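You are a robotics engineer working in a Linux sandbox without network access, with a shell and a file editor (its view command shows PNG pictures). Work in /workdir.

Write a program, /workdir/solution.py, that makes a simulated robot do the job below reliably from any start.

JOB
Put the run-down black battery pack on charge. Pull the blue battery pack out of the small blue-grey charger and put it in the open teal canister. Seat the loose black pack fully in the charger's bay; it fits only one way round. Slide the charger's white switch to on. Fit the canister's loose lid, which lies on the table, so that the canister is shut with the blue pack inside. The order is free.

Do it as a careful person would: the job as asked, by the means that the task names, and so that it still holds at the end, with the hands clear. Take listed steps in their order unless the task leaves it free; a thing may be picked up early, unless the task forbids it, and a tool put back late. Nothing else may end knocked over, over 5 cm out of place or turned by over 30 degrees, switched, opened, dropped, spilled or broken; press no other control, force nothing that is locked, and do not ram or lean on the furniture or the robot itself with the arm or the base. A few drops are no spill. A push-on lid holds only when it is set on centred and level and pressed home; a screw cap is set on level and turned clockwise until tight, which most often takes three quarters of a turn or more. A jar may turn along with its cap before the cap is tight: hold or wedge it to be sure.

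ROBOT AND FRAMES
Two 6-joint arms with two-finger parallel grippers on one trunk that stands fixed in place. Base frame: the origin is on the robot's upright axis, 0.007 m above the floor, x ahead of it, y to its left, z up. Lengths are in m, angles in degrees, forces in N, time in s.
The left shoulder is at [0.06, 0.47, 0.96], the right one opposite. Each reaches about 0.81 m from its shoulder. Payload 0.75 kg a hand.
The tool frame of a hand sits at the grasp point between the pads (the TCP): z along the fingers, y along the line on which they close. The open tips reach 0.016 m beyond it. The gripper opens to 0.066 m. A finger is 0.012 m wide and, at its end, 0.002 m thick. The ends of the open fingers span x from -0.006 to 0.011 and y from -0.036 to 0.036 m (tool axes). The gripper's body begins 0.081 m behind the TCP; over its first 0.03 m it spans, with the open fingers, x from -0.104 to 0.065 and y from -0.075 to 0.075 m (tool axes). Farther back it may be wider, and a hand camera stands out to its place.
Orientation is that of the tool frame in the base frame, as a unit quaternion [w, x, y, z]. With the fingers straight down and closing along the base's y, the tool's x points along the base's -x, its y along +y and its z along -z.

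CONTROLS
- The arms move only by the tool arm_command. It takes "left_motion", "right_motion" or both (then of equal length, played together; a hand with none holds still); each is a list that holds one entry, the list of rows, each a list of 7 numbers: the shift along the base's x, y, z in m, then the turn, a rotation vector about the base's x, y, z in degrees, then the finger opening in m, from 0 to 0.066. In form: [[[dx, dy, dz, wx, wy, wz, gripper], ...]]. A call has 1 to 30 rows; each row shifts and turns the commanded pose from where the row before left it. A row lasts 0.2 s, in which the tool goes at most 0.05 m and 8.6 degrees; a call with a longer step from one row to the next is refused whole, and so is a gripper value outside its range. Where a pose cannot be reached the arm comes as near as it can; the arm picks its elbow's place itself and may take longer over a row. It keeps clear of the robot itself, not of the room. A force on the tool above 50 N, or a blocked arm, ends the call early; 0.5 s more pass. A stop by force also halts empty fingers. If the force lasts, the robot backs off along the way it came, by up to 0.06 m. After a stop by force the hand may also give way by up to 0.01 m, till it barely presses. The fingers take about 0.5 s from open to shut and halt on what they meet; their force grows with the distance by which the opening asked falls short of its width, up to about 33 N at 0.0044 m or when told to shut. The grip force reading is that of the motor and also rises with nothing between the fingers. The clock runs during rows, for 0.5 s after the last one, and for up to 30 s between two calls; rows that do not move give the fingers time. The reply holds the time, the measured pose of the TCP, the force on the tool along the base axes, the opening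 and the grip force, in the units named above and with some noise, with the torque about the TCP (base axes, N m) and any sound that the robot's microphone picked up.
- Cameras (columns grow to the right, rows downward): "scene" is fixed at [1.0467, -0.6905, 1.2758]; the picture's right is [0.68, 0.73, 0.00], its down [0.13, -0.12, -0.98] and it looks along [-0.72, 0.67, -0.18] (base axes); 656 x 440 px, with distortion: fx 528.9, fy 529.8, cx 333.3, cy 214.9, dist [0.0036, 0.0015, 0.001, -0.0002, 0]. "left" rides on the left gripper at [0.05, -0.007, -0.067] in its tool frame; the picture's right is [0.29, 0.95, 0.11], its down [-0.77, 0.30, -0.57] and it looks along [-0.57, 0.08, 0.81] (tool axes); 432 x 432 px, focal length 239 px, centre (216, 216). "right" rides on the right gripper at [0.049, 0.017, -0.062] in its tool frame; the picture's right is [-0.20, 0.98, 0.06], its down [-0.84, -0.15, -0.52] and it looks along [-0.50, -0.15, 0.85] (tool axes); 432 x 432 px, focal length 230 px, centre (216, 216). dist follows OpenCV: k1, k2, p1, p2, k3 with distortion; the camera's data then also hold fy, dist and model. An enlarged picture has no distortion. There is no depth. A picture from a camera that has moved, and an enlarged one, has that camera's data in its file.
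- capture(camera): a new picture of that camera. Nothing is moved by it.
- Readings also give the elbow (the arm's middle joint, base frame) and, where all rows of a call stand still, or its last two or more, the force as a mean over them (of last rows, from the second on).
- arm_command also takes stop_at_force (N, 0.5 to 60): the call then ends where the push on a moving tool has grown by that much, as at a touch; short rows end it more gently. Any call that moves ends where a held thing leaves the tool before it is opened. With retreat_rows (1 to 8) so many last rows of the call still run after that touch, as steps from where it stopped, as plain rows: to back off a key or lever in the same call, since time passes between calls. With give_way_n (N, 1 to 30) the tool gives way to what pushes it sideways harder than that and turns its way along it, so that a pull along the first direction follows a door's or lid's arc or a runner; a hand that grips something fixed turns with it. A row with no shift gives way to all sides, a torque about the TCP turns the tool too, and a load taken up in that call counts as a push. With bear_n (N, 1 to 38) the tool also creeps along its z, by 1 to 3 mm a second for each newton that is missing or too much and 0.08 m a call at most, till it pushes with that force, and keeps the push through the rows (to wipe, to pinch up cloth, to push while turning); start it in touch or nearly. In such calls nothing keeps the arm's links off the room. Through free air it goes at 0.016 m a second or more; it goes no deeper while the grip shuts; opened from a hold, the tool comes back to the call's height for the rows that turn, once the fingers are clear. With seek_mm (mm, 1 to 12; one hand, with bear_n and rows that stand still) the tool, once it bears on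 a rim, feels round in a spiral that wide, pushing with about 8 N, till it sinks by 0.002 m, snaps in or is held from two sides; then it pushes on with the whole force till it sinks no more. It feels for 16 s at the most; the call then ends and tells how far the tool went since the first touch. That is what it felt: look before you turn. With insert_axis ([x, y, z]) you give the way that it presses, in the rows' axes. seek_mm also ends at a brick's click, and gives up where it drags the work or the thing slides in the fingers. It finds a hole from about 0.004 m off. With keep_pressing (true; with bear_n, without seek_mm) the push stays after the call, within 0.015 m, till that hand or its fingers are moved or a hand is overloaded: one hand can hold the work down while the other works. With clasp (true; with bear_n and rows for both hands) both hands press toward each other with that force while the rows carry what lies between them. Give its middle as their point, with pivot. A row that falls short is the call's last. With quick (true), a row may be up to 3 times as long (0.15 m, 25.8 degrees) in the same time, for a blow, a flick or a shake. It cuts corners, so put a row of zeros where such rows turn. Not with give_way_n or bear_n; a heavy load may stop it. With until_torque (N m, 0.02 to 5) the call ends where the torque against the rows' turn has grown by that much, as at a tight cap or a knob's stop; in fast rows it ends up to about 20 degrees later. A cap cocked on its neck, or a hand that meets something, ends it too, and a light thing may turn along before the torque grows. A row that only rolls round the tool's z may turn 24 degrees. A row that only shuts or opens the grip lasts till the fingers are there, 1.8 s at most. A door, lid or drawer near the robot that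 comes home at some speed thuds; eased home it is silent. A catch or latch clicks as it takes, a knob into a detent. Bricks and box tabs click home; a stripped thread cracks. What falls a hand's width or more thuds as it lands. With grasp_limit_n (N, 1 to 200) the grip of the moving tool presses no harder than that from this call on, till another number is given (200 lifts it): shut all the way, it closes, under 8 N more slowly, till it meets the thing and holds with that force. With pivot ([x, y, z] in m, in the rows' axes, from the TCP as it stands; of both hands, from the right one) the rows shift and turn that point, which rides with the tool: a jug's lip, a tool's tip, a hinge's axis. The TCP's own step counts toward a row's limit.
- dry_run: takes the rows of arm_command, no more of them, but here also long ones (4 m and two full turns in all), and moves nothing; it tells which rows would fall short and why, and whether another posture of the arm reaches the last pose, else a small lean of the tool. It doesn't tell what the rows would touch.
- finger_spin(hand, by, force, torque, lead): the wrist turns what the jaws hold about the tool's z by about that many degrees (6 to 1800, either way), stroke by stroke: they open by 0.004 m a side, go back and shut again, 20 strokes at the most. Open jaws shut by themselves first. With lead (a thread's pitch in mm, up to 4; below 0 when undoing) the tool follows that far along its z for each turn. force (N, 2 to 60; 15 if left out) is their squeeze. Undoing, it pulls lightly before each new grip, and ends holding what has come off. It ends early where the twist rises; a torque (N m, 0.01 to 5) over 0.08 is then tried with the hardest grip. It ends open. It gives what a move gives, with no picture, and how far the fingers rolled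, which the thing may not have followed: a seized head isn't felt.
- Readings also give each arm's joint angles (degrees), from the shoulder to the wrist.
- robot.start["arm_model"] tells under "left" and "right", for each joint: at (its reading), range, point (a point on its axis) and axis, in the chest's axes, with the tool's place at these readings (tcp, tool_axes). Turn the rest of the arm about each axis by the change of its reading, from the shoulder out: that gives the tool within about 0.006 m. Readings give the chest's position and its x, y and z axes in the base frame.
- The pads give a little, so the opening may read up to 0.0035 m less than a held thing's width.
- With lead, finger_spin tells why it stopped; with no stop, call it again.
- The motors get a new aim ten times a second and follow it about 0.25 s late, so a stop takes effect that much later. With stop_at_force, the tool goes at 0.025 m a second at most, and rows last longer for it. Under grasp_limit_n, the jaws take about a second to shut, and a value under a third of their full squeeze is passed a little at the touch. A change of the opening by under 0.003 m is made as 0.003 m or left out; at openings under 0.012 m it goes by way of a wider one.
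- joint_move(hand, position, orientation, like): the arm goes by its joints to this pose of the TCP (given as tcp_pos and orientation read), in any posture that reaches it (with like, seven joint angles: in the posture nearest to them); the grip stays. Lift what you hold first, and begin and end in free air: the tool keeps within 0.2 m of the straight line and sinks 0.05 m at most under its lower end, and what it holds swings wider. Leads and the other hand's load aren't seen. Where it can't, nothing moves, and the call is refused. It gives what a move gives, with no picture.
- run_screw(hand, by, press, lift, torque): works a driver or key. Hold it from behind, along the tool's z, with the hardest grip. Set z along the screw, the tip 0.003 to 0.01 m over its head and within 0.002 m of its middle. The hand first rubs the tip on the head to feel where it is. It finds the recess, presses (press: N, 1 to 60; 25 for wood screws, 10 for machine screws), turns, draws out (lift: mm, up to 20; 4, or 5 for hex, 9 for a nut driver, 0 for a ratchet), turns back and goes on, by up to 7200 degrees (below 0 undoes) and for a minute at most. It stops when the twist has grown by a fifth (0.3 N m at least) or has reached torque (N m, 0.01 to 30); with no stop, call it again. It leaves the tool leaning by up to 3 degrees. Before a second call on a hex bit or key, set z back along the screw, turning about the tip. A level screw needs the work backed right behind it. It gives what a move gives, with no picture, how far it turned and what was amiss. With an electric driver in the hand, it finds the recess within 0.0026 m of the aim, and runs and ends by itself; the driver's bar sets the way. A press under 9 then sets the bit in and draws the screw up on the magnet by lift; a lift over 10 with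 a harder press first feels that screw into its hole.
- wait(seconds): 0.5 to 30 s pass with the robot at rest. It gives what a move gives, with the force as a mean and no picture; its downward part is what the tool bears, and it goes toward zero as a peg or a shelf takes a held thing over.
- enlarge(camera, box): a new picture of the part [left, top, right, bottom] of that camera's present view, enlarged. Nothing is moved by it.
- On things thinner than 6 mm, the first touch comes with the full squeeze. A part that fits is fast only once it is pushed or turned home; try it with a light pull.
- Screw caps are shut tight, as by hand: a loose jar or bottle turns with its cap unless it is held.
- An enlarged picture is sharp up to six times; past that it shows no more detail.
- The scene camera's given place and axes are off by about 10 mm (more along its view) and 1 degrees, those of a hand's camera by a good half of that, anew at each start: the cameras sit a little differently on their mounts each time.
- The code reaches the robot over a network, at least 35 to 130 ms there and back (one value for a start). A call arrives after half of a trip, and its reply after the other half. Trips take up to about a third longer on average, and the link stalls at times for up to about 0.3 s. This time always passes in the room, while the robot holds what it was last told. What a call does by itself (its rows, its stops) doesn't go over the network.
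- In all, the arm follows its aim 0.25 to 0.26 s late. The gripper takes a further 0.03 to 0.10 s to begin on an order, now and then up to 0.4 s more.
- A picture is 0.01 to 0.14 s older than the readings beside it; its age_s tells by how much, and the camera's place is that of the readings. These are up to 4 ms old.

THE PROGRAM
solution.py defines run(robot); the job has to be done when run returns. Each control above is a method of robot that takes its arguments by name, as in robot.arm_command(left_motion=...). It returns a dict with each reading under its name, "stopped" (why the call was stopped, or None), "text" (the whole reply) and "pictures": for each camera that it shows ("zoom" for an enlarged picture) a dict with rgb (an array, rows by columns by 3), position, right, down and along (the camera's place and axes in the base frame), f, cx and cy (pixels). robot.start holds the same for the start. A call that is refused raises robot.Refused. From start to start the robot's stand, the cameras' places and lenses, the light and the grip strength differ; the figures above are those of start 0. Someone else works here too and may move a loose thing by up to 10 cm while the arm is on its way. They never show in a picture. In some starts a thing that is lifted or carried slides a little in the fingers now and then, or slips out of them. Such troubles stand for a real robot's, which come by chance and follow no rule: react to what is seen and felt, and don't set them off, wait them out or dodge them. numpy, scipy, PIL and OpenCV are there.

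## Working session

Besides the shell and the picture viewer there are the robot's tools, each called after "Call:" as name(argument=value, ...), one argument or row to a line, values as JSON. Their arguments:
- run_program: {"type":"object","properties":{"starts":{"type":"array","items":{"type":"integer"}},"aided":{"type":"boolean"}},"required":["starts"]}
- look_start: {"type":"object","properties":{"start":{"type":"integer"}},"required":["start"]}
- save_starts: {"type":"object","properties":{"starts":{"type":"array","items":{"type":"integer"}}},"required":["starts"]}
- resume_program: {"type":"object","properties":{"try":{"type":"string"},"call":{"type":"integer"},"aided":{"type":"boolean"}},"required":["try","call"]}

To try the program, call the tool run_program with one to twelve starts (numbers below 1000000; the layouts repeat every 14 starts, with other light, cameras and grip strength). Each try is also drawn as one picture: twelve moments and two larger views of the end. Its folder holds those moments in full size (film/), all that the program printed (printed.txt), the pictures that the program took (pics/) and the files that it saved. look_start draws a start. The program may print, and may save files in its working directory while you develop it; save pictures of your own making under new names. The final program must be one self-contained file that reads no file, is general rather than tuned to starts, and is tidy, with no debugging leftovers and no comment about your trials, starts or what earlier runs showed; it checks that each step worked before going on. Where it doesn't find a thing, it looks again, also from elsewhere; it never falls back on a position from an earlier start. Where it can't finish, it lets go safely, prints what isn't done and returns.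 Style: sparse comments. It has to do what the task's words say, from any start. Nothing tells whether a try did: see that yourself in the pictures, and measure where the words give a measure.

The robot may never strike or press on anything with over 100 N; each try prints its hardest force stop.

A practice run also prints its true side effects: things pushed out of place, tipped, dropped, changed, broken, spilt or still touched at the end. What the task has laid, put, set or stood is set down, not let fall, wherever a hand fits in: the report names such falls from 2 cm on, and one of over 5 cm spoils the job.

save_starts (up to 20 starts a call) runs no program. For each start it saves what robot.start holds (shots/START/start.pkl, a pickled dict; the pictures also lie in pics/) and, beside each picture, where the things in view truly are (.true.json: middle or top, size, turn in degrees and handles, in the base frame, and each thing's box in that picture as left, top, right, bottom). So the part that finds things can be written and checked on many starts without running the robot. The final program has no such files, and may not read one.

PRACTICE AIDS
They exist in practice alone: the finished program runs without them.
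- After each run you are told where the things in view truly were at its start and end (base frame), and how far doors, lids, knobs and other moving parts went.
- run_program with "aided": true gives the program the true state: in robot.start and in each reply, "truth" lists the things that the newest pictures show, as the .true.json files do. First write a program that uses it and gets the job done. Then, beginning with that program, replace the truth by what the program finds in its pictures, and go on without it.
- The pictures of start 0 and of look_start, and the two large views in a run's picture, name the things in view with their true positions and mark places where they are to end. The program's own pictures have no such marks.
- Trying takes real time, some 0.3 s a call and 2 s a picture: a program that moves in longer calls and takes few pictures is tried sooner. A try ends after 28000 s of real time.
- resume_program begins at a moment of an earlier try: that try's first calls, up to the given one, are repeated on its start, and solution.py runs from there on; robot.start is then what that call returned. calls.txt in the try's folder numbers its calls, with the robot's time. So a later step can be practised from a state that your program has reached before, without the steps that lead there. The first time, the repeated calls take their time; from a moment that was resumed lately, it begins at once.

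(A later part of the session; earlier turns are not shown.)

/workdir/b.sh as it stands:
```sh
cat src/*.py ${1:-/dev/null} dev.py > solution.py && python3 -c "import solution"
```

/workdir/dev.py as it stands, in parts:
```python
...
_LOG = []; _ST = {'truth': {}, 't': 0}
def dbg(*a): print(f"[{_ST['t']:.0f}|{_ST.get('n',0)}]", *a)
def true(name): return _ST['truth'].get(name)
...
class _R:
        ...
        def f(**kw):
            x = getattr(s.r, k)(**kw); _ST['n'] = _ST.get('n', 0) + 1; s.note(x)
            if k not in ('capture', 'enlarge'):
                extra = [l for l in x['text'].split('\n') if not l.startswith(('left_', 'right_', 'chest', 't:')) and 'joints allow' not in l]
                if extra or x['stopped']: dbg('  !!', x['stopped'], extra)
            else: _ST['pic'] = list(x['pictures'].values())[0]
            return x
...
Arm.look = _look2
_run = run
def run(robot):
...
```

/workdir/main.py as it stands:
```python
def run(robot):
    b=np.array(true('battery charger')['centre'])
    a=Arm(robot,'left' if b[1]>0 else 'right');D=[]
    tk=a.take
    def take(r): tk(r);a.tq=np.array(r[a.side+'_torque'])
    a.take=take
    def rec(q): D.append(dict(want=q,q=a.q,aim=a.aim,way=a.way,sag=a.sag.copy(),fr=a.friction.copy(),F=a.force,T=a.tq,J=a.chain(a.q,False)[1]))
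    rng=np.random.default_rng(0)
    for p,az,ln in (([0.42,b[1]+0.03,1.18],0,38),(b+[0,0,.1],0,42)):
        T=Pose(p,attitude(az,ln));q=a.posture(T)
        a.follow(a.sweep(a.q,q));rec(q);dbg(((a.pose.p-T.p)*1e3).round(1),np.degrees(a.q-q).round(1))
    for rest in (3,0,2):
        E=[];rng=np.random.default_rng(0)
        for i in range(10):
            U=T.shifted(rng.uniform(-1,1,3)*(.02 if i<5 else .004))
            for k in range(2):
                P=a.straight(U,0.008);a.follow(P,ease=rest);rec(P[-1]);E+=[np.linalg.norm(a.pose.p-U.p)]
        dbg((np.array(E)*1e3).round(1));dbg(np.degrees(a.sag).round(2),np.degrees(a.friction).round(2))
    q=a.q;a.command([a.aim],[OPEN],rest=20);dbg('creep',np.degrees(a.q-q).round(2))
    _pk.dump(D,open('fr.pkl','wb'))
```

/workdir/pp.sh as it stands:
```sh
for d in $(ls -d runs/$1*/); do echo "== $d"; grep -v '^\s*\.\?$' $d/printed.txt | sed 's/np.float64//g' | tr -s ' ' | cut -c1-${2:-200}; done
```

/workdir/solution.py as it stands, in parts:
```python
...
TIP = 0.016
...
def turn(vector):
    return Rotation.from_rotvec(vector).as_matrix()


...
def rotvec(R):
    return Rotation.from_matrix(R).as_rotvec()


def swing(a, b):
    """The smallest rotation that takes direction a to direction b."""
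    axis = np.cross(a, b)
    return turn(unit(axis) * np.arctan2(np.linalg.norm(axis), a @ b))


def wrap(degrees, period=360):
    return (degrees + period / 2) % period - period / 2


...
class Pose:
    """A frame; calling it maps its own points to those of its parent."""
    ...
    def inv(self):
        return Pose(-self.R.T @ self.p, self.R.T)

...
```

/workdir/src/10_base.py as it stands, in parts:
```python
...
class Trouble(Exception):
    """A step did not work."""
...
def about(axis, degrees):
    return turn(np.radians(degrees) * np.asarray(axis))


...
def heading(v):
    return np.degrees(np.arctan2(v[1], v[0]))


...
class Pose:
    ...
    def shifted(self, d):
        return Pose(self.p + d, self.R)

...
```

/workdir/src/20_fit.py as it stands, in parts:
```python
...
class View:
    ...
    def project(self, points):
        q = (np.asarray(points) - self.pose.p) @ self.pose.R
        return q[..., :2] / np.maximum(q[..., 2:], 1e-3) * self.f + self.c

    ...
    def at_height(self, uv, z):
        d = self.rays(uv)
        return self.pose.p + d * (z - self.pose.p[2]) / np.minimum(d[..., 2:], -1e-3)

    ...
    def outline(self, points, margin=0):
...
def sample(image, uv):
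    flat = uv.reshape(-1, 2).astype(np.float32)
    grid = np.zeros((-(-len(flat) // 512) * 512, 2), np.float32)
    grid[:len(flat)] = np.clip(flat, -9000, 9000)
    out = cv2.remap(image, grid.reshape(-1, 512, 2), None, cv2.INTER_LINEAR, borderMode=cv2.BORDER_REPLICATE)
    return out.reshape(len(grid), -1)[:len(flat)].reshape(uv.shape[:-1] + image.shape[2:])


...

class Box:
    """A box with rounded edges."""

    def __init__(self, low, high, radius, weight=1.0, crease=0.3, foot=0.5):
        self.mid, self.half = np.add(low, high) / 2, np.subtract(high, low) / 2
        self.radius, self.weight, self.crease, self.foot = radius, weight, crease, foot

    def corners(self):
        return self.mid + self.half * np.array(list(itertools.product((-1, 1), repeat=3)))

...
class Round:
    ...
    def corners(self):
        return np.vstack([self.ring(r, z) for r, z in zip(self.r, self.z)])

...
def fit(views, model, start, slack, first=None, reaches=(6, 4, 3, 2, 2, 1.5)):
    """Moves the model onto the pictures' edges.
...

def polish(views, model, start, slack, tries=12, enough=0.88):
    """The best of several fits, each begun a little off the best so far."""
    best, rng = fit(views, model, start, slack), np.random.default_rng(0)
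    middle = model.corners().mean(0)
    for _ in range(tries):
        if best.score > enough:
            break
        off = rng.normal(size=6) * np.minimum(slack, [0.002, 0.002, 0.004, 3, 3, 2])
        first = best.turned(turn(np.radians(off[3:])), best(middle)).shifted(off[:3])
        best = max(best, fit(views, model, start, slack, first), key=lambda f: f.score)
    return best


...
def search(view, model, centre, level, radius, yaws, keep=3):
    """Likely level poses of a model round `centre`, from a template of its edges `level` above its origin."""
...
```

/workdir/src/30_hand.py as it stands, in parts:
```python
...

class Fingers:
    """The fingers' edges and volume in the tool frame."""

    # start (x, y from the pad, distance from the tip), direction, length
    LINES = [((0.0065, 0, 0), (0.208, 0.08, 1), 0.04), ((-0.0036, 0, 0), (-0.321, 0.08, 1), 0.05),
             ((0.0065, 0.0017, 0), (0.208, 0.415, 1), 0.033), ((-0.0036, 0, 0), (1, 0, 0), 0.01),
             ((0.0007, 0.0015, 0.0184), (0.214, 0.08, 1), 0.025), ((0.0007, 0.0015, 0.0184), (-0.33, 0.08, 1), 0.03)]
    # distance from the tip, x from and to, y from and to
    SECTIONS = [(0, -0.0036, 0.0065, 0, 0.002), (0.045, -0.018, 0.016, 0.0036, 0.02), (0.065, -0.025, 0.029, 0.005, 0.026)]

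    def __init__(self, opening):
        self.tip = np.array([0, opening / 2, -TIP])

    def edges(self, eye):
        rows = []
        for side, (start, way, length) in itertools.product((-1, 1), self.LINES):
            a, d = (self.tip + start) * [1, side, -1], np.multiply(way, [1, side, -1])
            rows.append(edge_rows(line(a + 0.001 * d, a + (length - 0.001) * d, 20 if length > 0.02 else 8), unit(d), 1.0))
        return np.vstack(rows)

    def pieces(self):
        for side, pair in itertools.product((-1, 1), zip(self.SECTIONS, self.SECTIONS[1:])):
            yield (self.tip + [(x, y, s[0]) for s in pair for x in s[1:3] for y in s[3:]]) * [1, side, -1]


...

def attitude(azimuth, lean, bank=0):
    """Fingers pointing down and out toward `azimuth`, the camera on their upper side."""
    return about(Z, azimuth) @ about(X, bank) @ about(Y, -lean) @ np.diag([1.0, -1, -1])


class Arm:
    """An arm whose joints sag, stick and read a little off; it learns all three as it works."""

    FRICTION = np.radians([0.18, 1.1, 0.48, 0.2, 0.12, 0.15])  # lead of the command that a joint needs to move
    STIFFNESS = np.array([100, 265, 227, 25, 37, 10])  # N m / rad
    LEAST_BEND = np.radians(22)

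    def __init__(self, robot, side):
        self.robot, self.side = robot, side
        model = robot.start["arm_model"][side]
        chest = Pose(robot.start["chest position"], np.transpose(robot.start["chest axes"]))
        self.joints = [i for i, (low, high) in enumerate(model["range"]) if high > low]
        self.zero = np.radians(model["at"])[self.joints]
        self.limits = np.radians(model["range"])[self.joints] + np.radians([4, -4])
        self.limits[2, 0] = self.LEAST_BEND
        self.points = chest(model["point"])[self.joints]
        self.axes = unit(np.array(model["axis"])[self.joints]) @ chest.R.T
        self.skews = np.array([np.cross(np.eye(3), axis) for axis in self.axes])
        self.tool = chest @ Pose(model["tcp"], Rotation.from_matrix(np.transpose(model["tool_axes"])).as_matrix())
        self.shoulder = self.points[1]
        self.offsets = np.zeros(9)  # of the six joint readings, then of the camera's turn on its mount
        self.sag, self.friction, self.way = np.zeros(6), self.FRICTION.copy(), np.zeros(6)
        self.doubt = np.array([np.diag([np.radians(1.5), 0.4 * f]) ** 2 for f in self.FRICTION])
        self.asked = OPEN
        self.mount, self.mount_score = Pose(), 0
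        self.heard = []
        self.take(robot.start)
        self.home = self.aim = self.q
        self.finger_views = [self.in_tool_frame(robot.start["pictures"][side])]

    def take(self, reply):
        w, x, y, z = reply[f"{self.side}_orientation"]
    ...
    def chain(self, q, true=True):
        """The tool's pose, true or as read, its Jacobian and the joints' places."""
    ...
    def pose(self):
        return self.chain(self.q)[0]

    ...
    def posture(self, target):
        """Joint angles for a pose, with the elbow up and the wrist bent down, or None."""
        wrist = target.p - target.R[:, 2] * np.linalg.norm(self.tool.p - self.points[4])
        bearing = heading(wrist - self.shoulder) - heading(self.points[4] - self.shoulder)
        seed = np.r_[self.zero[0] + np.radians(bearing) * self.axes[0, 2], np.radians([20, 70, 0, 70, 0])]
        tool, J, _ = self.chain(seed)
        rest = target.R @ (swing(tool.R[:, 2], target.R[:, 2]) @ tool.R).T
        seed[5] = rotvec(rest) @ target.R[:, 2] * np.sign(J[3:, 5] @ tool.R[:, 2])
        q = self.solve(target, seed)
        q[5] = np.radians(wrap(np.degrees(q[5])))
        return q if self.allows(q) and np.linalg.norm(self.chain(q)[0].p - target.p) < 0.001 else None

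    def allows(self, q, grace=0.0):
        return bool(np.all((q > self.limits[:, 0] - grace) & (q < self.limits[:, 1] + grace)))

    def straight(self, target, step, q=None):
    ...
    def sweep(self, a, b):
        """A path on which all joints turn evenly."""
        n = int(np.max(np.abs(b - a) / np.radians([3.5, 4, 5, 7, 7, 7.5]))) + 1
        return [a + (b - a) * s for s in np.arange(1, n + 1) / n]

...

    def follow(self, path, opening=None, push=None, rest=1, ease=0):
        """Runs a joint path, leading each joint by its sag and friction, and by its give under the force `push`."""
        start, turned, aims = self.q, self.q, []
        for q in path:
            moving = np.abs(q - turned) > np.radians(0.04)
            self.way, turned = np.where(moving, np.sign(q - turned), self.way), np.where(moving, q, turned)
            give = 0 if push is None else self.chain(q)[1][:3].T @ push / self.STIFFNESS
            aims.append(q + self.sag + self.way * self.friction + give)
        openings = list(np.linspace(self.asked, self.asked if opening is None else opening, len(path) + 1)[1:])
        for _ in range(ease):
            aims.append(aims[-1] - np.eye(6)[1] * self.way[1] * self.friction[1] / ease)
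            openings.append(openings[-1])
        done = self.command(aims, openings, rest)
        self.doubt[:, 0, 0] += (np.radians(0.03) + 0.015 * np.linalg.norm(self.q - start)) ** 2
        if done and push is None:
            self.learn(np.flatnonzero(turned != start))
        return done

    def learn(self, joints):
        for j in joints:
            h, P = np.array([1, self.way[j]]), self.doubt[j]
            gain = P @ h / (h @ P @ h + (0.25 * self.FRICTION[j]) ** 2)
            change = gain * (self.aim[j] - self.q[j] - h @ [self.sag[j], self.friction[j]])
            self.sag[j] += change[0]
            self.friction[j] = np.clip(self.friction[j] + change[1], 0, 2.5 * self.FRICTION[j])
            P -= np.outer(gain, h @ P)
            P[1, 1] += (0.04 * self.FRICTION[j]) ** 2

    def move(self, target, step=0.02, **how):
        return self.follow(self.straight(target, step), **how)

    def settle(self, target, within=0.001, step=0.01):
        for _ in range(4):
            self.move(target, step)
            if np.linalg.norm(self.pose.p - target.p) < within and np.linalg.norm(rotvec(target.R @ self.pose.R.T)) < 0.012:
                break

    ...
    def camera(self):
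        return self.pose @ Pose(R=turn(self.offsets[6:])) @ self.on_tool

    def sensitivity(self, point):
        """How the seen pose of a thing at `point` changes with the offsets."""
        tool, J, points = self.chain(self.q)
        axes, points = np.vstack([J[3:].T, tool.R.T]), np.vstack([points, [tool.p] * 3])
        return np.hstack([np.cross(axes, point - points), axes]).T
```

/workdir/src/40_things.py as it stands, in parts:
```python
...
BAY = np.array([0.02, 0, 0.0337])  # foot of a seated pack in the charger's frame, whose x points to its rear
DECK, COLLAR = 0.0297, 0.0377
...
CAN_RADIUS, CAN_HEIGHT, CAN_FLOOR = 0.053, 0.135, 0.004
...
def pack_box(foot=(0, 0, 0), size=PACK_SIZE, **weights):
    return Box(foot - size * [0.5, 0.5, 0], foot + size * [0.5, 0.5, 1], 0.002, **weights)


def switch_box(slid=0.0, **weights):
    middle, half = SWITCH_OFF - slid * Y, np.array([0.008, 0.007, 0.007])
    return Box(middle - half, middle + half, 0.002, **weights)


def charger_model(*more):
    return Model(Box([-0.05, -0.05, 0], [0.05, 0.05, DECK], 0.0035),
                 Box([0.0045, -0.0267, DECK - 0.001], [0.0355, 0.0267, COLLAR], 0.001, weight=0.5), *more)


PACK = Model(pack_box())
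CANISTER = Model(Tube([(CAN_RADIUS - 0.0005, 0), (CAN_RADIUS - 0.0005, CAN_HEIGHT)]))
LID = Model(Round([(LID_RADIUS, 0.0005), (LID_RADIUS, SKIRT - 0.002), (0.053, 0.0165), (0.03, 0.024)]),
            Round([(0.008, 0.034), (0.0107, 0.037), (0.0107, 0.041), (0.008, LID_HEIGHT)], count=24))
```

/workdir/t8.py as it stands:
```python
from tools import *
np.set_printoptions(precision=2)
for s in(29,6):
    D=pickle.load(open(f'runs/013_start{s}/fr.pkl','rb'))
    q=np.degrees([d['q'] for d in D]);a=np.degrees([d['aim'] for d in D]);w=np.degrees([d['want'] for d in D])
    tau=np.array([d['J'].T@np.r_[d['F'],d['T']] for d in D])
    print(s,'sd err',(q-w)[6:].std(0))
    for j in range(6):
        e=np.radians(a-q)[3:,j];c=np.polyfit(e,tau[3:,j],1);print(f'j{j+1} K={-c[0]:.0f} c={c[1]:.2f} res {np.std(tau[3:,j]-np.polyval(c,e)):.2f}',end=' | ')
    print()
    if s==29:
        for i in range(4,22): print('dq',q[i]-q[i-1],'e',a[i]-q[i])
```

Call:
run_program(
  starts=[29,6],
  aided=true,
)

```text
start 29: the program ran to its end; ended at 104 s after 63 calls; force stops 0; side effects: none; picture: runs/013_start29/film.png
truly, at the start (base frame, m): battery charger middle [0.59, -0.219, 0.911], turned -96.0 degrees; blue battery pack middle [0.61, -0.221, 0.941], turned -96.0 degrees; canister middle [0.468, -0.045, 0.96], turned -96.0 degrees; black battery pack middle [0.423, -0.259, 0.907], turned -95.0 degrees; charger bay top [0.61, -0.221, 0.926], turned -96.0 degrees; charger switch middle [0.56, -0.228, 0.929], slid to 0.0 (shut 0.0, open 0.014); wooden word sign middle [0.642, 0.509, 0.943], turned -109.0 degrees
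truly, at the end (base frame, m): battery charger middle [0.59, -0.219, 0.911], turned -96.0 degrees; blue battery pack middle [0.61, -0.221, 0.941], turned -96.0 degrees; canister middle [0.468, -0.045, 0.96], turned -96.0 degrees; black battery pack middle [0.423, -0.259, 0.907], turned -95.0 degrees; charger bay top [0.61, -0.221, 0.926], turned -96.0 degrees; charger switch middle [0.56, -0.228, 0.929], slid to 0.0 (shut 0.0, open 0.014); lid middle [0.639, -0.028, 0.914], turned -87.0 degrees; battery charger cord middle [0.553, -0.43, 0.904]; bookend middle [0.834, -0.271, 0.97], turned -101.0 degrees; battery charger plug middle [0.604, -0.543, 0.932], turned -96.0 degrees; wooden word sign middle [0.642, 0.509, 0.943], turned -109.0 degrees; pig spring middle [0.959, -0.002, 1.006], turned to -0.0 degrees (shut -25.0, open 25.0); yellow pig body middle [0.958, -0.003, 1.085], turned to 0.0 degrees (shut -22.0, open 22.0); yellow flying pig middle [0.959, -0.001, 0.93], turned -136.0 degrees
truly, parts that move: charger switch slides from 0 (shut) to 14 (open) mm: 0 at the start, 0 to 0 on the way, 0 at the end; pig spring turns from -25 (shut) to 25 (open) degrees: -0 at the start, -0 to -0 on the way, -0 at the end; yellow pig body turns from -22 (shut) to 22 (open) degrees: 0 at the start, 0 to 0 on the way, 0 at the end
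                                                                                                                                                                                                                                                                                                                                                                                                                                                                                                                                                                                                                                                                                                                                                                                                                                                                                                                                                                                                                                                                                                                                                                                                                                                                                                                                                                                                                                                                                                                                                                                                                                                                                                                                                                                                                                                                                                                                                                                                                                                                                                                                                                                                                                                                                                                                                                                                                                                                                                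                                                                                                  .

start 6: the program ran to its end; ended at 107 s after 63 calls; force stops 0; side effects: none; picture: runs/013_start6/film.png
truly, at the start (base frame, m): battery charger middle [0.591, -0.26, 0.916], turned -92.0 degrees; blue battery pack middle [0.611, -0.261, 0.946], turned -92.0 degrees; canister middle [0.458, -0.094, 0.964], turned -92.0 degrees; black battery pack middle [0.39, -0.337, 0.912], turned -87.0 degrees; charger bay top [0.611, -0.261, 0.931], turned -92.0 degrees; charger switch middle [0.562, -0.271, 0.934], slid to 0.0 (shut 0.0, open 0.014); wooden word sign middle [0.641, 0.545, 0.945], turned -54.0 degrees; battery charger cord middle [0.568, -0.473, 0.909]
truly, at the end (base frame, m): battery charger middle [0.591, -0.26, 0.916], turned -92.0 degrees; blue battery pack middle [0.611, -0.261, 0.946], turned -92.0 degrees; canister middle [0.458, -0.094, 0.964], turned -92.0 degrees; black battery pack middle [0.39, -0.337, 0.912], turned -87.0 degrees; charger bay top [0.611, -0.261, 0.931], turned -92.0 degrees; charger switch middle [0.562, -0.271, 0.934], slid to 0.0 (shut 0.0, open 0.014); lid middle [0.662, -0.075, 0.919], turned -46.0 degrees; battery charger cord middle [0.568, -0.473, 0.909]; wooden word sign middle [0.641, 0.545, 0.945], turned -54.0 degrees
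truly, parts that move: charger switch slides from 0 (shut) to 14 (open) mm: 0 at the start, 0 to 0 on the way, 0 at the end
                                                                                                                                                                                                                                                                                                                                                                                                                                                                                                                                                                                                                                                                                                                                                                                                                                                                                                                                                                                                                                                                                                                                                                                                                                                                                                                                                                                                                                                                                                                                                                                                                                                                                                                                                                                                                                                                                                                                                                                                                                                                                                                                                                                                                                                                                                                                                                   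                                                                                                                                                                                                                               .
```

```bash
cd /workdir && ./pp.sh 013; sed -i 's/012_/013_/; s/in(14,29,6)/in(29,6)/; s/range(22,42)/range(4,22)/' t8.py; python3 t8.py | grep -v K=
```

```text
== runs/013_start29/
[6|1] [-0.8 0.1 -5.5] [ 0. 1.4 -1.5 0.4 2.5 -0.9]
[8|2] [-4.4 -1.5 -3.8] [ 0.1 -0.4 1. 0.2 0.2 0.2]
[44|22] [0.6 6.8 1.6 2.1 6. 5.9 5. 4.2 7.9 9.2 7. 5.4 5.6 4.8 6.5 3.4 3.1 2.2 5.4 7.9]
[44|22] [ 0.08 -1.05 0.59 -1.11 -2.42 1.24] [0.07 0.54 0.07 0.01 0.04 0.01]
[67|42] [7.7 2.1 9.2 5.5 2.3 1.3 1.5 1.3 3.6 0.7 0.8 0.8 0.7 0.7 1. 0.8 2. 0.5 0.6 1. ]
[67|42] [-0.1 -1.13 0.7 -0.72 -2.31 0.75] [0.1 1.11 0.3 0.05 0.09 0.07]
[99|62] [ 1.2 1.7 4.8 3.2 3.8 3.3 8. 4.4 10.5 7.9 7. 3.5 7.1 3.7 7.1 6.8 5.6 4. 6.3 4.7]
[99|62] [ 0.05 -1.24 0.88 -1.34 -2.56 1.63] [0.08 0.54 0.21 0.1 0. 0.11]
[104|63] creep [0. 0. 0. 0. 0. 0.]
[104|63] cpu 0.4 pics 0
== runs/013_start6/
[6|1] [ 0.5 2. -8.8] [ 0. 1.6 -1. 0.5 1.9 -0.6]
[8|2] [-2.9 -1.5 0.5] [ 0. -0.6 0.7 -0.1 0.1 -0.2]
[45|22] [ 2.5 3.6 4.3 2. 10.2 5.8 5.9 5.6 8.5 8.5 8.1 6.4 4.9 4.6 6.5 5.4 1.4 2.5 5.4 5.6]
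[45|22] [-0.06 -1.06 0.25 -0.83 -1.99 1.08] [0.04 0.58 0.26 0.02 0.03 0.08]
[70|42] [5.2 3.8 5.9 4. 4.7 3.3 2.4 2.2 1.9 1.8 1.6 0.8 0.7 0.7 2.1 3.8 1.4 0.9 1.6 1.4]
[70|42] [ 0.1 -0.88 -0.04 -0.64 -1.7 0.51] [0.11 1.2 0.43 0.27 0.08 0.3 ]
[102|62] [ 1.4 1. 3. 1.8 4.2 3.5 10.4 8.2 5.3 3.7 6.1 5.7 5.8 3.2 7.5 7.5 3.3 3.6 3.7 4.9]
[102|62] [ 0.01 -0.84 0.17 -0.83 -1.9 0.71] [0.09 0.55 0.28 0.07 0.03 0.06]
[107|63] creep [ 0. -0. -0.01 0.01 0.02 -0.01]
[107|63] cpu 0.4 pics 0
29 sd err [0.09 0.45 0.26 0.31 0.26 0.36]
dq [ 3.86 -3.24 -0.84 -0.29  5.67  0.8 ] e [ 0.01 -1.38  0.53 -1.03 -2.15  1.25]
dq [ 0.02  0.02 -0.29  0.33  0.59  0.38] e [-0.05 -0.83  0.69 -0.92 -2.34  1.29]
dq [-2.16  3.66 -3.45  0.69 -1.56 -1.87] e [-0.12 -0.5   0.58 -0.91 -2.42  0.99]
dq [ 0.18  0.05 -0.1   0.16 -0.07  0.24] e [ 0.09 -0.54  0.65 -1.09 -2.34  0.77]
dq [-0.44  3.63 -1.51 -1.24 -1.78  1.23] e [-0.23 -0.67  0.66 -0.61 -2.51  0.59]
dq [-0.13 -0.01 -0.04  0.94  0.02 -1.11] e [-0.18 -0.69  0.99 -1.09 -2.62  0.94]
dq [-3.03 -3.87  2.83  2.2   0.2  -4.74] e [-0.12 -1.78  0.63 -0.48 -1.96  0.75]
dq [ 0.19 -0.   -0.09  0.43  0.86 -0.01] e [ 0.01 -1.84  0.24 -0.51 -2.32  0.67]
dq [ 3.29 -0.46  2.13 -2.58 -0.64  4.8 ] e [-0.05 -1.79  0.62 -0.97 -2.27  1.03]
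dq [-0.14  0.   -0.14 -0.46  0.15  0.51] e [-0.2  -1.8   0.4  -0.9  -2.13  0.82]
dq [-0.43 -0.09  0.93 -0.08 -0.82 -0.11] e [-0.16 -1.78  0.7  -0.93 -2.4   0.84]
dq [ 0.12 -0.22  0.36 -0.27 -0.49  0.3 ] e [-0.05 -1.55  0.37 -0.68 -2.01  0.54]
dq [ 0.14  0.   -0.86  0.5   1.36 -0.67] e [ 0.06 -1.73  0.22 -0.88 -2.07  0.99]
dq [-0.04 -0.01 -0.52  0.34 -0.08  0.07] e [ 0.18 -1.72  0.69 -1.25 -2.21  1.05]
dq [-0.48  0.04 -0.7   0.55  0.7  -1.2 ] e [ 0.06 -1.43  0.5  -1.14 -2.41  1.18]
dq [ 0.17 -0.03  0.1  -0.42 -0.81  0.24] e [ 0.14 -1.36  0.61 -0.96 -1.96  1.1 ]
dq [ 0.04  0.05 -0.8   0.19  0.62 -0.01] e [ 0.13 -0.51  0.39 -1.1  -2.21  1.16]
dq [ 0.03 -0.06 -0.34  0.02  0.26 -0.14] e [ 0.11 -0.42  0.7  -1.16 -2.56  1.29]
6 sd err [0.11 0.5  0.2  0.32 0.23 0.33]
```

```bash
cd /workdir
python3 - <<'E'
s=open('src/30_hand.py').read()
s=s.replace('''        openings = list(np.linspace(self.asked, self.asked if opening is None else opening, len(path) + 1)[1:])
        for _ in range(ease):
            aims.append(aims[-1] - np.eye(6)[1] * self.way[1] * self.friction[1] / ease)
            openings.append(openings[-1])
''','''        openings = np.linspace(self.asked, self.asked if opening is None else opening, len(path) + 1)[1:]
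''').replace('push=None, rest=1, ease=0):','push=None, rest=1):')
s=s.replace("FRICTION = np.radians([0.18, 1.1, 0.48, 0.2, 0.12, 0.15])","FRICTION = np.radians([0.14, 1.2, 0.4, 0.1, 0.08, 0.08])")
s=s.replace("    STIFFNESS =","    JITTER = np.radians([0.09, 0.14, 0.25, 0.22, 0.2, 0.25])\n    STIFFNESS =")
s=s.replace("(0.25 * self.FRICTION[j]) ** 2","self.JITTER[j] ** 2").replace("np.radians(1.5), 0.4 * f","np.radians(1.5), 0.25 * f").replace("(0.04 * self.FRICTION[j])","(0.025 * self.FRICTION[j])")
s=s.replace("moving = np.abs(q - turned) > np.radians(0.04)","moving = np.abs(q - turned) > 0.4 * self.JITTER")
s=s.replace('''def attitude(azimuth''','''def hand_points(opening):
    """Points all over the hand, in the tool frame."""
    fingers = [piece[:4] + s * (piece[4:] - piece[:4]) for piece in Fingers(opening).pieces() for s in np.linspace(0, 1, 7)]
    return np.vstack([HAND_BODY, *fingers])


def by_tips(point, R):
    """The tool pose that puts the middle between the fingertips at a point."""
    return Pose(point - R @ [0.0014, 0, TIP], R)


def attitude(azimuth''')
s=s.replace('''class Fingers:''','''HAND_BODY = np.vstack([Box(low, high, 0).skin() for low, high in [
    ((-0.02, -0.075, -0.105), (0.02, 0.075, -0.081)), ((-0.035, -0.035, -0.23), (0.03, 0.035, -0.081)),
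    ((-0.104, -0.025, -0.135), (-0.04, 0.025, -0.09)), ((0.04, -0.025, -0.085), (0.066, 0.025, -0.056))]])


class Fingers:''',1)
open('src/30_hand.py','w').write(s)

s=open('src/20_fit.py').read()
s=s.replace('''    def edges(self, eye):
        rows, core, axes''','''    def skin(self):
        grid = np.array(list(itertools.product(*(np.linspace(-1, 1, int(h / 0.006) + 2) for h in self.half))))
        return self.mid + self.half * grid[np.abs(grid).max(1) == 1]

    def gap(self, points):
        return outside(np.abs(points - self.mid) - self.half)

    def edges(self, eye):
        rows, core, axes''')
s=s.replace('''class Box:''','''def outside(excess):
    """Signed distance to a shape from how far points lie beyond each of its extents."""
    return np.linalg.norm(np.maximum(excess, 0), axis=1) + np.minimum(excess.max(1), 0)


class Box:''')
s=s.replace('''    def edges(self, eye):
        k = np.argmax''','''    skin = corners

    def gap(self, points):
        away = np.linalg.norm(points[:, :2], axis=1)
        return outside(np.column_stack([away - self.r.max(), points[:, 2] - self.z[-1]]))

    def edges(self, eye):
        k = np.argmax''')
s=s.replace('''    def edges(self, eye):
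        r, height, away''','''    def gap(self, points):
        away = np.linalg.norm(points[:, :2], axis=1)
        return outside(np.column_stack([np.abs(away - self.r[-1]) - 0.001, points[:, 2] - self.z[-1]]))

    def edges(self, eye):
        r, height, away''')
s=s.replace('''    def edges(self, eye):
        rows = []
        for part in self.parts:''','''    def skin(self):
        return np.vstack([part.skin() for part in self.parts])

    def gap(self, points):
        return min(part.gap(points).min() for part in self.parts)

    def edges(self, eye):
        rows = []
        for part in self.parts:''')
open('src/20_fit.py','w').write(s)
E
cat >> src/40_things.py <<'E'
class Table:
    """Where things stand, estimated in one Kalman filter with the table's height and the arms' offsets."""

    def __init__(self, arms, names):
        self.slots = {arm: np.arange(9) + 9 * i + 1 for i, arm in enumerate(arms)}
        self.slots.update({name: np.arange(4) + 4 * i + 19 for i, name in enumerate(names)})  # x, y, yaw, size error
        offsets = np.radians([0.5, 1, 1, 2.2, 2, 2, 0.4, 0.4, 0.4])
        self.doubt = np.diag(np.r_[1, offsets, offsets, np.tile([0, 0, 0, 0.012], len(names))] ** 2)
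        self.state = np.zeros(len(self.doubt))
        for i, arm in enumerate(arms):
            arm.offsets = self.state[9 * i + 1:9 * i + 10]
        self.known = set()

    @property
    def height(self):
        return self.state[0]

    def __getitem__(self, name):
        x, y, yaw, _ = self.state[self.slots[name]]
        return Pose([x, y, self.height], turn(yaw * Z))

    def put(self, name, pose):
        self.state[self.slots[name][:3]] = *pose.p[:2], np.radians(pose.yaw)
        self.known.add(name)
        self.loosen(name)

    def loosen(self, name):
        slots = self.slots[name][:3]
        self.doubt[slots, slots] += np.array([0.1, 0.1, 1]) ** 2

    def see(self, arm, name, pose, period):
        """Takes in a sighting of a thing that looks the same every `period` degrees; False if it cannot be right."""
        own, mine, eye = self.slots[name], self.slots[arm], arm.camera.p
        H = np.zeros((6, len(self.state)))
        H[:, mine] = arm.sensitivity(pose.p)
        H[[0, 1, 5, 2], [*own[:3], 0]] = -1
        H[:3, own[3]] = eye - pose.p
        tilt = 0.3 if period == 360 else 2.5
        noise = 0.5 * pose.spread + np.diag(np.r_[[0.0004] * 3, np.radians([tilt, tilt, 0.3 if period else 1000])] ** 2)
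        state, doubt = self.state.copy(), self.doubt.copy()
        for moved in ((False, True) if name in self.known else (True,)):
            if moved:
                state[own[:3]] = *pose.p[:2], np.radians(pose.yaw)
                doubt[own[:3], own[:3]] += np.array([0.1, 0.1, 1]) ** 2
            x, y, yaw, size = state[own]
            error = np.r_[eye + (np.array([x, y, state[0]]) - eye) * (1 + size) - pose.p,
                          rotvec(swing(pose.R[:, 2], Z))[:2], np.radians(wrap(np.degrees(yaw) - pose.yaw, period or 1))]
            weight = np.linalg.inv(H @ doubt @ H.T + noise)
            self.surprise = error @ weight @ error
            if self.surprise < (40 if moved else 20):
                gain = doubt @ H.T @ weight
                self.state[:], self.doubt = state + gain @ error, doubt - gain @ H @ doubt
                self.known.add(name)
                return True
        return False

    def drift(self, arm):
        mine = self.slots[arm]
        self.doubt[mine, mine] += np.radians([0.03, 0.04, 0.06, 0.1, 0.1, 0.1, 0.02, 0.02, 0.02]) ** 2


E
cat > t9.py <<'E'
from tools import *
class Rb: start=pickle.load(open('shots/1/start.pkl','rb'))
a=Arm(Rb,'right');print(np.degrees(a.limits).T)
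for s in range(14):
    st=pickle.load(open(f'shots/{s}/start.pkl','rb'));print(s,st['left_tcp_pos'],st['right_tcp_pos'],end=' | ')
print()
# attainable depth in the canister
for along,deep,l2 in((0,.009,48),(-.008,.009,48),(-.012,.008,48),(0,.009,20)):
    g=by_tips(np.array([0,along,.03-deep]),attitude(90,l2)).inv()
    pts=np.vstack([hand_points(.029),g(PACK.skin())]);out=[]
    for lean in(10,14,18,22,26,30,35):
        best=(0,0,0)
        for off in np.arange(-.004,.04,.002):
            for d in np.arange(0.02,.09,.001):
                T=Pose([off,0,.135-d],attitude(0,lean))
                if CANISTER.gap(T(pts))<.002: break
                best=max(best,(d,off,(T@g)([0,0,.015])[2]-.019))
        out.append((lean,*np.round(np.array(best)*1e3).astype(int).tolist()))
    print(along,l2,out)
print(len(pts))
E
python3 t9.py
```

```text
[[-171. -100.   22. -171. -101. -171.]
 [ 171.   66.  174.  171.  122.  171.]]
0 [0.2738, 0.2259, 1.215] [0.3005, -0.47, 1.1577] | 1 [0.2998, 0.4702, 1.1574] [0.2615, -0.2395, 1.2143] | 2 [0.3004, 0.4696, 1.1573] [0.2922, -0.2013, 1.2179] | 3 [0.3, 0.4703, 1.1572] [0.3001, -0.4706, 1.1574] | 4 [0.2996, 0.4697, 1.1576] [0.2952, -0.2965, 1.2208] | 5 [0.2989, 0.2934, 1.2201] [0.3001, -0.47, 1.1577] | 6 [0.3002, 0.47, 1.1568] [0.2979, -0.2944, 1.22] | 7 [0.2594, 0.3286, 1.2294] [0.3, -0.47, 1.1579] | 8 [0.2976, 0.2946, 1.2248] [0.3, -0.4704, 1.1575] | 9 [0.3001, 0.4697, 1.1578] [0.2752, -0.2242, 1.2271] | 10 [0.3003, 0.4707, 1.1574] [0.3005, -0.4708, 1.1578] | 11 [0.2996, 0.4697, 1.1574] [0.2766, -0.2222, 1.2189] | 12 [0.3, 0.4707, 1.1574] [0.3004, -0.47, 1.1575] | 13 [0.2998, 0.4693, 1.1576] [0.2757, -0.2223, 1.2145] | 
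0 48 [(10, 61, 8, 35), (14, 66, 8, 30), (18, 64, 16, 32), (22, 60, 14, 36), (26, 31, 14, 66), (30, 27, 14, 70), (35, 21, 12, 77)]
-0.008 48 [(10, 61, 8, 30), (14, 66, 8, 25), (18, 37, 10, 55), (22, 31, 8, 62), (26, 26, 6, 68), (30, 23, 6, 72), (35, 0, 0, 0)]
-0.012 48 [(10, 61, 8, 27), (14, 66, 8, 22), (18, 34, 6, 55), (22, 28, 4, 62), (26, 25, 4, 66), (30, 20, 2, 72), (35, 0, 0, 0)]
0 20 [(10, 61, 8, 34), (14, 66, 8, 29), (18, 64, 16, 31), (22, 60, 14, 36), (26, 52, 26, 44), (30, 25, 12, 72), (35, 0, 0, 0)]
970
```

```bash
cd /workdir && sed -i 's/in((0,.009,48),(-.008,.009,48),(-.012,.008,48),(0,.009,20))/in((0,.008,15),(.006,.008,15),(.012,.008,15),(.012,.008,0),(.013,.008,-15),(.013,.008,-30))/; s/hand_points(.029)/hand_points(.027)/' t9.py && python3 t9.py | tail -7
```

```text
0 15 [(10, 63, 4, 31), (14, 66, 8, 28), (18, 64, 16, 30), (22, 60, 14, 35), (26, 31, 12, 64), (30, 25, 10, 71), (35, 0, 0, 0)]
0.006 15 [(10, 63, 4, 31), (14, 66, 8, 28), (18, 64, 16, 30), (22, 61, 20, 33), (26, 55, 18, 39), (30, 29, 16, 66), (35, 22, 14, 73)]
0.012 15 [(10, 63, 4, 32), (14, 66, 8, 28), (18, 64, 16, 30), (22, 61, 20, 32), (26, 56, 24, 37), (30, 50, 22, 43), (35, 24, 18, 69)]
0.012 0 [(10, 63, 4, 29), (14, 66, 8, 25), (18, 64, 16, 27), (22, 61, 20, 30), (26, 55, 20, 36), (30, 50, 18, 41), (35, 23, 16, 68)]
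0.013 -15 [(10, 63, 4, 26), (14, 66, 8, 22), (18, 64, 16, 24), (22, 60, 18, 28), (26, 55, 16, 33), (30, 29, 16, 60), (35, 22, 14, 67)]
0.013 -30 [(10, 63, 4, 24), (14, 66, 8, 21), (18, 64, 16, 23), (22, 60, 14, 27), (26, 32, 14, 56), (30, 28, 14, 60), (35, 21, 12, 68)]
970
```

```bash
cd /workdir
cat > src/50_bench.py <<'E'
# ---------------------------------------------------------------- seeing things and getting about

class Bench:
    """Keeps track of the things and moves the working arm among them."""

    # height of the edges to search by, and the turn after which a thing looks the same
    KINDS = {"canister": (CAN_HEIGHT, 0), "charger": (DECK, 360), "lid": (0.008, 0), "blue": (0.03, 180), "black": (0.03, 180)}
    SLACK = [0.01, 0.01, 0.01, 2.5, 2.5, 5]

    def __init__(self, robot):
        self.robot = robot
        self.arms = [Arm(robot, side) for side in ("right", "left")]
        self.arm = min(self.arms, key=lambda arm: round(abs(arm.pose.p[1]), 2))
        self.table = Table(self.arms, self.KINDS)
        self.models = {"canister": CANISTER, "charger": charger_model(pack_box(BAY), switch_box()),
                       "lid": LID, "blue": PACK, "black": PACK}
        self.held = self.grasp = self.view = None

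    def merit(self, name, pose):
        """How well a fitted pose is borne out by the newest picture."""
        view = self.view
        if pose.count < 0.55 * self.models[name].edges(pose.inv()(view.pose.p))[:, 6].sum():
            return 0
        if name in ("blue", "black"):
            box = self.models[name].parts[0]
            grid = np.dstack([*np.meshgrid(*[np.linspace(-0.65, 0.65, 9)] * 2), np.ones((9, 9))])
            top = sample(view.tone, view.project(pose(box.mid + box.half * grid))).mean(2)
            return pose.score - 0.03 * max(np.median(np.abs(np.diff(top, 2, 0))) - 4, 0)
        return pose.score

    def best_fit(self, name, guesses, slack):
        model = self.models[name]
        fits = sorted((fit(self.view, model, guess, slack) for guess in guesses), key=lambda f: -self.merit(name, f))
        fits = [polish(self.view, model, Pose(f.p, about(Z, f.yaw)), slack, f) for f in fits[:2] if self.merit(name, f) > 0.3]
        return max((f for f in fits if self.merit(name, f) > 0.7), key=lambda f: self.merit(name, f), default=None)

    def hunt(self, name, heights):
        """Searches the whole of the newest picture for a thing standing at one of these heights."""
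        view, (level, period), guesses = self.view, self.KINDS[name], []
        yaws = {0: [0], 180: np.arange(-90, 90, 10), 360: np.arange(-45, 45, 6)}[period]
        for height in heights:
            centre = view.at_height(view.c * [1, 0.8], height)
            radius = 0.85 * np.linalg.norm(centre - view.pose.p)
            guesses += search(view, self.models[name], centre, level, radius, yaws, keep=6 if period == 180 else 2)
        if period == 360:
            guesses = [guess @ Pose(R=about(Z, yaw)) for guess in guesses for yaw in (0, 90, 180, 270)]
        return self.best_fit(name, guesses, self.SLACK if self.table.known else [0.02, 0.02, 0.02, 4, 4, 6])

    def look(self, *wanted):
        """Takes a picture, refreshes all known things in it and searches it for the wanted ones. Gives those seen."""
        arm, table, seen = self.arm, self.table, set()
        view = self.view = arm.look()
        table.drift(arm)
        if self.held:
            view.hidden |= view.outline((arm.pose @ self.grasp)(self.models[self.held].corners()), 6)
        for searching in (False, True):
            for name in (wanted if searching else [n for n in self.KINDS if n in table.known]):
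                if name in seen:
                    continue
                if not searching:
                    pose = self.best_fit(name, [table[name]], self.SLACK)
                elif table.known:
                    pose = self.hunt(name, [table.height])
                else:
                    pose = self.hunt(name, view.pose.p[2] - np.geomspace(0.24, 0.48, 9))
                if pose and table.see(arm, name, pose, self.KINDS[name][1]):
                    seen.add(name)
                    view.hidden |= view.outline(pose(self.models[name].corners()), 1)
                    view.pose = arm.camera
        return seen

    def look_at(self, point, distance, *wanted, aside=12):
        """Looks down at a point from about that far away, or from as near to there as the arm gets."""
        arm, options = self.arm, []
        bearing = heading(point - arm.shoulder)
        for back, lean, side in itertools.product(np.arange(0, 0.3, 0.03), range(30, 61, 6), (1, -1)):
            R = attitude(bearing + side * aside * np.sign(arm.shoulder[1]), lean)
            eye = point - R @ [-0.25, 0, 0.97] * distance - back * about(Z, bearing) @ X
            options.append(Pose(eye - R @ arm.on_tool.p, R))
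        spot = next((pose for pose in options if self.room(pose) > 0.03 and arm.reaches(pose)), None)
        if spot is None:
            return set()
        self.travel(spot)
        return self.look(*wanted)

    def find(self, name, near=None):
        """Looks for a thing from here, then from above its last place, then all round that."""
        centre = self.table[name].p if near is None else near
        if name in self.look(name):
            return
        for dx, dy, aside in ((0, 0, 12), (0, -0.12, 12), (0, 0.12, 12), (-0.1, 0, 40), (0.12, 0, 40), (0, -0.25, 25), (0, 0.25, 25)):
            if name in self.look_at(centre + [dx, dy, 0], 0.34, name, aside=aside):
                return
        raise Trouble(f"cannot find the {name}")

    def survey(self):
        """Finds the charger from the height at which the hands start, then the other things round it."""
        others = [name for name in self.KINDS if name not in ("charger", "blue")]
        for (x, y), arm in itertools.product(((0.42, 0.2), (0.45, 0.45), (0.38, 0.03)), sorted(self.arms, key=lambda a: a is not self.arm)):
            point = np.array([x, y * np.sign(arm.shoulder[1]), arm.chain(arm.home)[0].p[2]])
            azimuth = heading(point - arm.shoulder) + 25 * np.sign(arm.shoulder[1])
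            spot = next(filter(arm.reaches, (Pose(point, attitude(azimuth, lean)) for lean in range(38, 70, 6))), None)
            if spot:
                self.use(arm)
                self.travel(spot)
                if self.look("charger"):
                    break
        else:
            raise Trouble("cannot find the charger")
        self.look(*others)
        for name in others:
            if name not in self.table.known:
                self.find(name, near=self.table["charger"].p - 0.1 * X)

    def use(self, arm):
        if arm is not self.arm:
            self.park()
            self.arm = arm

    def park(self):
        arm = self.arm
        place = [arm.shoulder[0] + 0.26, arm.shoulder[1], arm.chain(arm.home)[0].p[2] + 0.03]
        self.travel(Pose(place, attitude(25 * np.sign(arm.shoulder[1]), 25)))

    def room(self, pose, opening=None, skip=(), load=None):
        """The least distance from the hand and its load to the table and the things on it."""
        points = hand_points(self.arm.opening if opening is None else opening)
        if load is None and self.held and self.held not in skip:
            load = self.grasp(self.models[self.held].skin())
        points = pose(points if load is None else np.vstack([points, load]))
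        gaps = [self.models[name].gap(self.table[name].inv()(points)) for name in self.table.known if name not in skip]
        return min([points[:, 2].min() - self.table.height, *gaps])

    def travel(self, target):
        """Goes to a pose by the lowest way that keeps clear of everything."""
        arm = self.arm
        goal = arm.posture(target)
        if goal is None:
            raise Trouble("a place is out of reach")
        ends, best = [(pose.p, self.room(pose)) for pose in (arm.pose, target)], (-np.inf, None)
        for first, last in sorted(itertools.product((0, 0.04, 0.09, 0.15, 0.22), repeat=2), key=sum):
            stops = [arm.q, arm.raised(arm.q, first), arm.raised(goal, last), goal]
            path = [q for a, b in zip(stops, stops[1:]) if np.any(a != b) for q in arm.sweep(a, b)]
            poses = [arm.chain(q)[0] for q in path]
            spare = min(self.room(pose) - min([0.03] + [room - 0.003 + 0.2 * np.linalg.norm(pose.p - p) for p, room in ends])
                        for pose in poses)
            best = max(best, (spare, path), key=lambda option: option[0])
            if spare > 0:
                break
        if best[0] < -0.02:
            raise Trouble("the way is not clear")
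        if not arm.follow(best[1]):
            raise Trouble("the arm was stopped on its way")


E
python3 - <<'E'
s=open('src/30_hand.py').read()
s=s.replace('''    def allows(self, q, grace=0.0):
        return bool(np.all((q > self.limits[:, 0] - grace) & (q < self.limits[:, 1] + grace)))
''','''    def reaches(self, target):
        return self.posture(target) is not None

    def raised(self, q, height):
        """The posture with the hand swung up from the shoulder by about that much."""
        J = self.chain(q)[1]
        swung = np.array([0, -1, 0, 0, J[3:, 1] @ J[3:, 4], 0])
        return q + swung * height / max(J[2] @ swung, 0.3)
''')
s=s.replace('''        return q if self.allows(q) and np.linalg.norm(self.chain(q)[0].p - target.p) < 0.001 else None''','''        allowed = np.all((q > self.limits[:, 0]) & (q < self.limits[:, 1]))
        return q if allowed and np.linalg.norm(self.chain(q)[0].p - target.p) < 0.001 else None''')
s=s.replace('''        bearing = heading(wrist''','''        if np.linalg.norm(wrist - self.shoulder) > np.linalg.norm(np.diff(self.points[[1, 2, 4]], axis=0), axis=1).sum():
            return None
        bearing = heading(wrist''')
s=s.replace('''        n = int(np.max(np.abs(b - a) / np.radians([3.5, 4, 5, 7, 7, 7.5]))) + 1
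        return [a + (b - a) * s for s in np.arange(1, n + 1) / n]''','''        n = int(np.max(np.abs(b - a) / np.radians([2.2, 2.2, 4, 6, 6, 6]))) + 2
        return [a + (b - a) * s * s * (3 - 2 * s) for s in np.arange(1, n + 1) / n]''').replace('"""A path on which all joints turn evenly."""','"""A path on which all joints turn together, easing in and out."""')
s=s.replace('''robot.start["pictures"][side])]
''','''robot.start["pictures"][side])]
        self.on_tool = self.finger_views[0].pose
''')
open('src/30_hand.py','w').write(s)
s=open('src/20_fit.py').read()
s=s.replace("def polish(views, model, start, slack, tries=12","def polish(views, model, start, slack, first=None, tries=12").replace("best, rng = fit(views, model, start, slack), np","best, rng = fit(views, model, start, slack, first), np")
open('src/20_fit.py','w').write(s)
s=open('dev.py').read()
s=s.replace("_run = run","""_NM = {'charger': 'battery charger', 'canister': 'canister', 'lid': 'lid', 'blue': 'blue battery pack', 'black': 'black battery pack', 'switch': 'charger switch'}
def mm(v): return (np.asarray(v) * 1e3).round(1)
_see = Table.see
def _see2(s, arm, name, pose, period):
    _LOG[-1]['fits'].append((name, (arm.camera.inv() @ pose).p, (arm.camera.inv() @ pose).R, pose.score))
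    ok = _see(s, arm, name, pose, period); t = true(_NM[name])
    _ST['line'] += f" {name[:5]} {pose.score:.2f}/{s.surprise:.0f}" + ('' if ok else ' REJECTED') + (str(mm(s[name].p - [*t['centre'][:2], t['foot_top_z'][0]]).round().astype(int)) if t and ok else '')
    return ok
Table.see = _see2
_blook = Bench.look
def _blook2(s, *w):
    _ST['line'] = ''; r = _blook(s, *w); dbg(f'  look#{len(_LOG) - 1}', ','.join(w), ':', _ST['line']); return r
Bench.look = _blook2
_run = run""")
open('dev.py','w').write(s)
E
cat > main.py <<'E'
def run(robot):
    b=Bench(robot);b.survey();a=b.arm;D=[]
    for n in('black','charger','canister','lid'): b.look_at(b.table[n].p,0.25)
    dbg(np.degrees(a.offsets).round(1),b.table.state[22::4].round(3))
    for p,az,ln in(([-.09,0,0],0,42),([-.09,0,0],-35*np.sign(-a.shoulder[1]),30)):
        T=by_tips(b.table['charger'](p)+[0,0,.003],attitude(az,ln))
        b.travel(T.shifted(.04*Z));a.settle(T.shifted(.004*Z));q=a.posture(T)
        for F in(0,5,10,15,20,25,30,35,20,10,0):
            a.follow([q],push=-F*Z);D.append(dict(F=F,q=a.q,aim=a.aim,f=a.force,J=a.chain(a.q)[1],q0=q))
            dbg(F,mm(a.pose.p-T.p),np.degrees(a.q-q).round(1),a.force)
        a.move(T.shifted(.04*Z))
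    _pk.dump(D,open('fr.pkl','wb'))
E
./b.sh main.py
```

```text
(no output)
```

Call:
run_program(
  starts=[9,8],
  aided=true,
)

```text
start 9: the program ran to its end; ended at 95 s after 48 calls; force stops 0; side effects: none; picture: runs/014_start9/film.png
truly, at the start (base frame, m): battery charger middle [0.585, -0.214, 0.925], turned -95.0 degrees; blue battery pack middle [0.605, -0.215, 0.954], turned -95.0 degrees; canister middle [0.459, -0.043, 0.973], turned -95.0 degrees; black battery pack middle [0.403, -0.258, 0.921], turned -81.0 degrees; charger bay top [0.605, -0.215, 0.94], turned -95.0 degrees; charger switch middle [0.556, -0.223, 0.943], slid to 0.0 (shut 0.0, open 0.014); wooden word sign middle [0.627, 0.598, 0.953], turned -42.0 degrees
truly, at the end (base frame, m): battery charger middle [0.585, -0.214, 0.925], turned -95.0 degrees; blue battery pack middle [0.605, -0.215, 0.954], turned -95.0 degrees; canister middle [0.459, -0.043, 0.973], turned -95.0 degrees; black battery pack middle [0.403, -0.258, 0.921], turned -81.0 degrees; charger bay top [0.605, -0.215, 0.94], turned -95.0 degrees; charger switch middle [0.556, -0.223, 0.943], slid to 0.0 (shut 0.0, open 0.014); lid middle [0.627, -0.077, 0.927], turned -49.0 degrees; battery charger cord middle [0.554, -0.426, 0.918]; succulent middle [0.777, -0.072, 0.959], turned 174.0 degrees; wooden word sign middle [0.627, 0.598, 0.953], turned -42.0 degrees
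truly, parts that move: charger switch slides from 0 (shut) to 14 (open) mm: 0 at the start, 0 to 0 on the way, 0 at the end; pig spring turns from -25 (shut) to 25 (open) degrees: -0 at the start, -0 to -0 on the way, -0 at the end; yellow pig body turns from -22 (shut) to 22 (open) degrees: 0 at the start, 0 to 0 on the way, 0 at the end
                                                                                                                                                                                                                                                                                                                                                                                                                                                                                                                                                                                                                                                                                                                                                                                                                                                                                                                                                                                                                                                                                                                                                                                                                                                                                                                                                                                                                                                                                                                                                                                                                                                                                                                                                                                                                                                                                                                                                                                                                                                                                                                                          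                                                                                                                                                                                                                                                                                                                                                                                                                                                        .

start 8: the program ran to its end; ended at 94 s after 55 calls; force stops 0; side effects: none; picture: runs/014_start8/film.png
truly, at the start (base frame, m): battery charger middle [0.587, 0.19, 0.922], turned -94.0 degrees; blue battery pack middle [0.607, 0.188, 0.951], turned -94.0 degrees; canister middle [0.459, 0.36, 0.97], turned -94.0 degrees; black battery pack middle [0.391, 0.115, 0.918], turned -107.0 degrees; charger bay top [0.607, 0.188, 0.937], turned -94.0 degrees; charger switch middle [0.558, 0.18, 0.94], slid to 0.0 (shut 0.0, open 0.014)
truly, at the end (base frame, m): battery charger middle [0.587, 0.19, 0.922], turned -94.0 degrees; blue battery pack middle [0.607, 0.188, 0.951], turned -94.0 degrees; canister middle [0.459, 0.36, 0.97], turned -94.0 degrees; black battery pack middle [0.391, 0.115, 0.918], turned -107.0 degrees; charger bay top [0.607, 0.188, 0.937], turned -94.0 degrees; charger switch middle [0.558, 0.18, 0.94], slid to 0.0 (shut 0.0, open 0.014); battery charger cord middle [0.558, -0.023, 0.915]; lid middle [0.655, 0.346, 0.924], turned -116.0 degrees; battery charger plug middle [0.613, -0.133, 0.942], turned -94.0 degrees; bookend middle [0.824, 0.012, 0.988], turned -130.0 degrees
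truly, parts that move: charger switch slides from 0 (shut) to 14 (open) mm: 0 at the start, 0 to 0 on the way, 0 at the end
                                                                                                                                                                                                                                                                                                                                                                                                                                                                                                                                                                                                                                                                                                                                                                                                                                                                                                                                                                                                                                                                                                                                                                                                                                                                                                                                                                                                                                                                                                                                                                                                                                                                                                                                                                                                                                                                                                                                                                                                                                                                                                                                                                                                                                                                                                                                                                   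                                                                                                                                                                                                                               .
```

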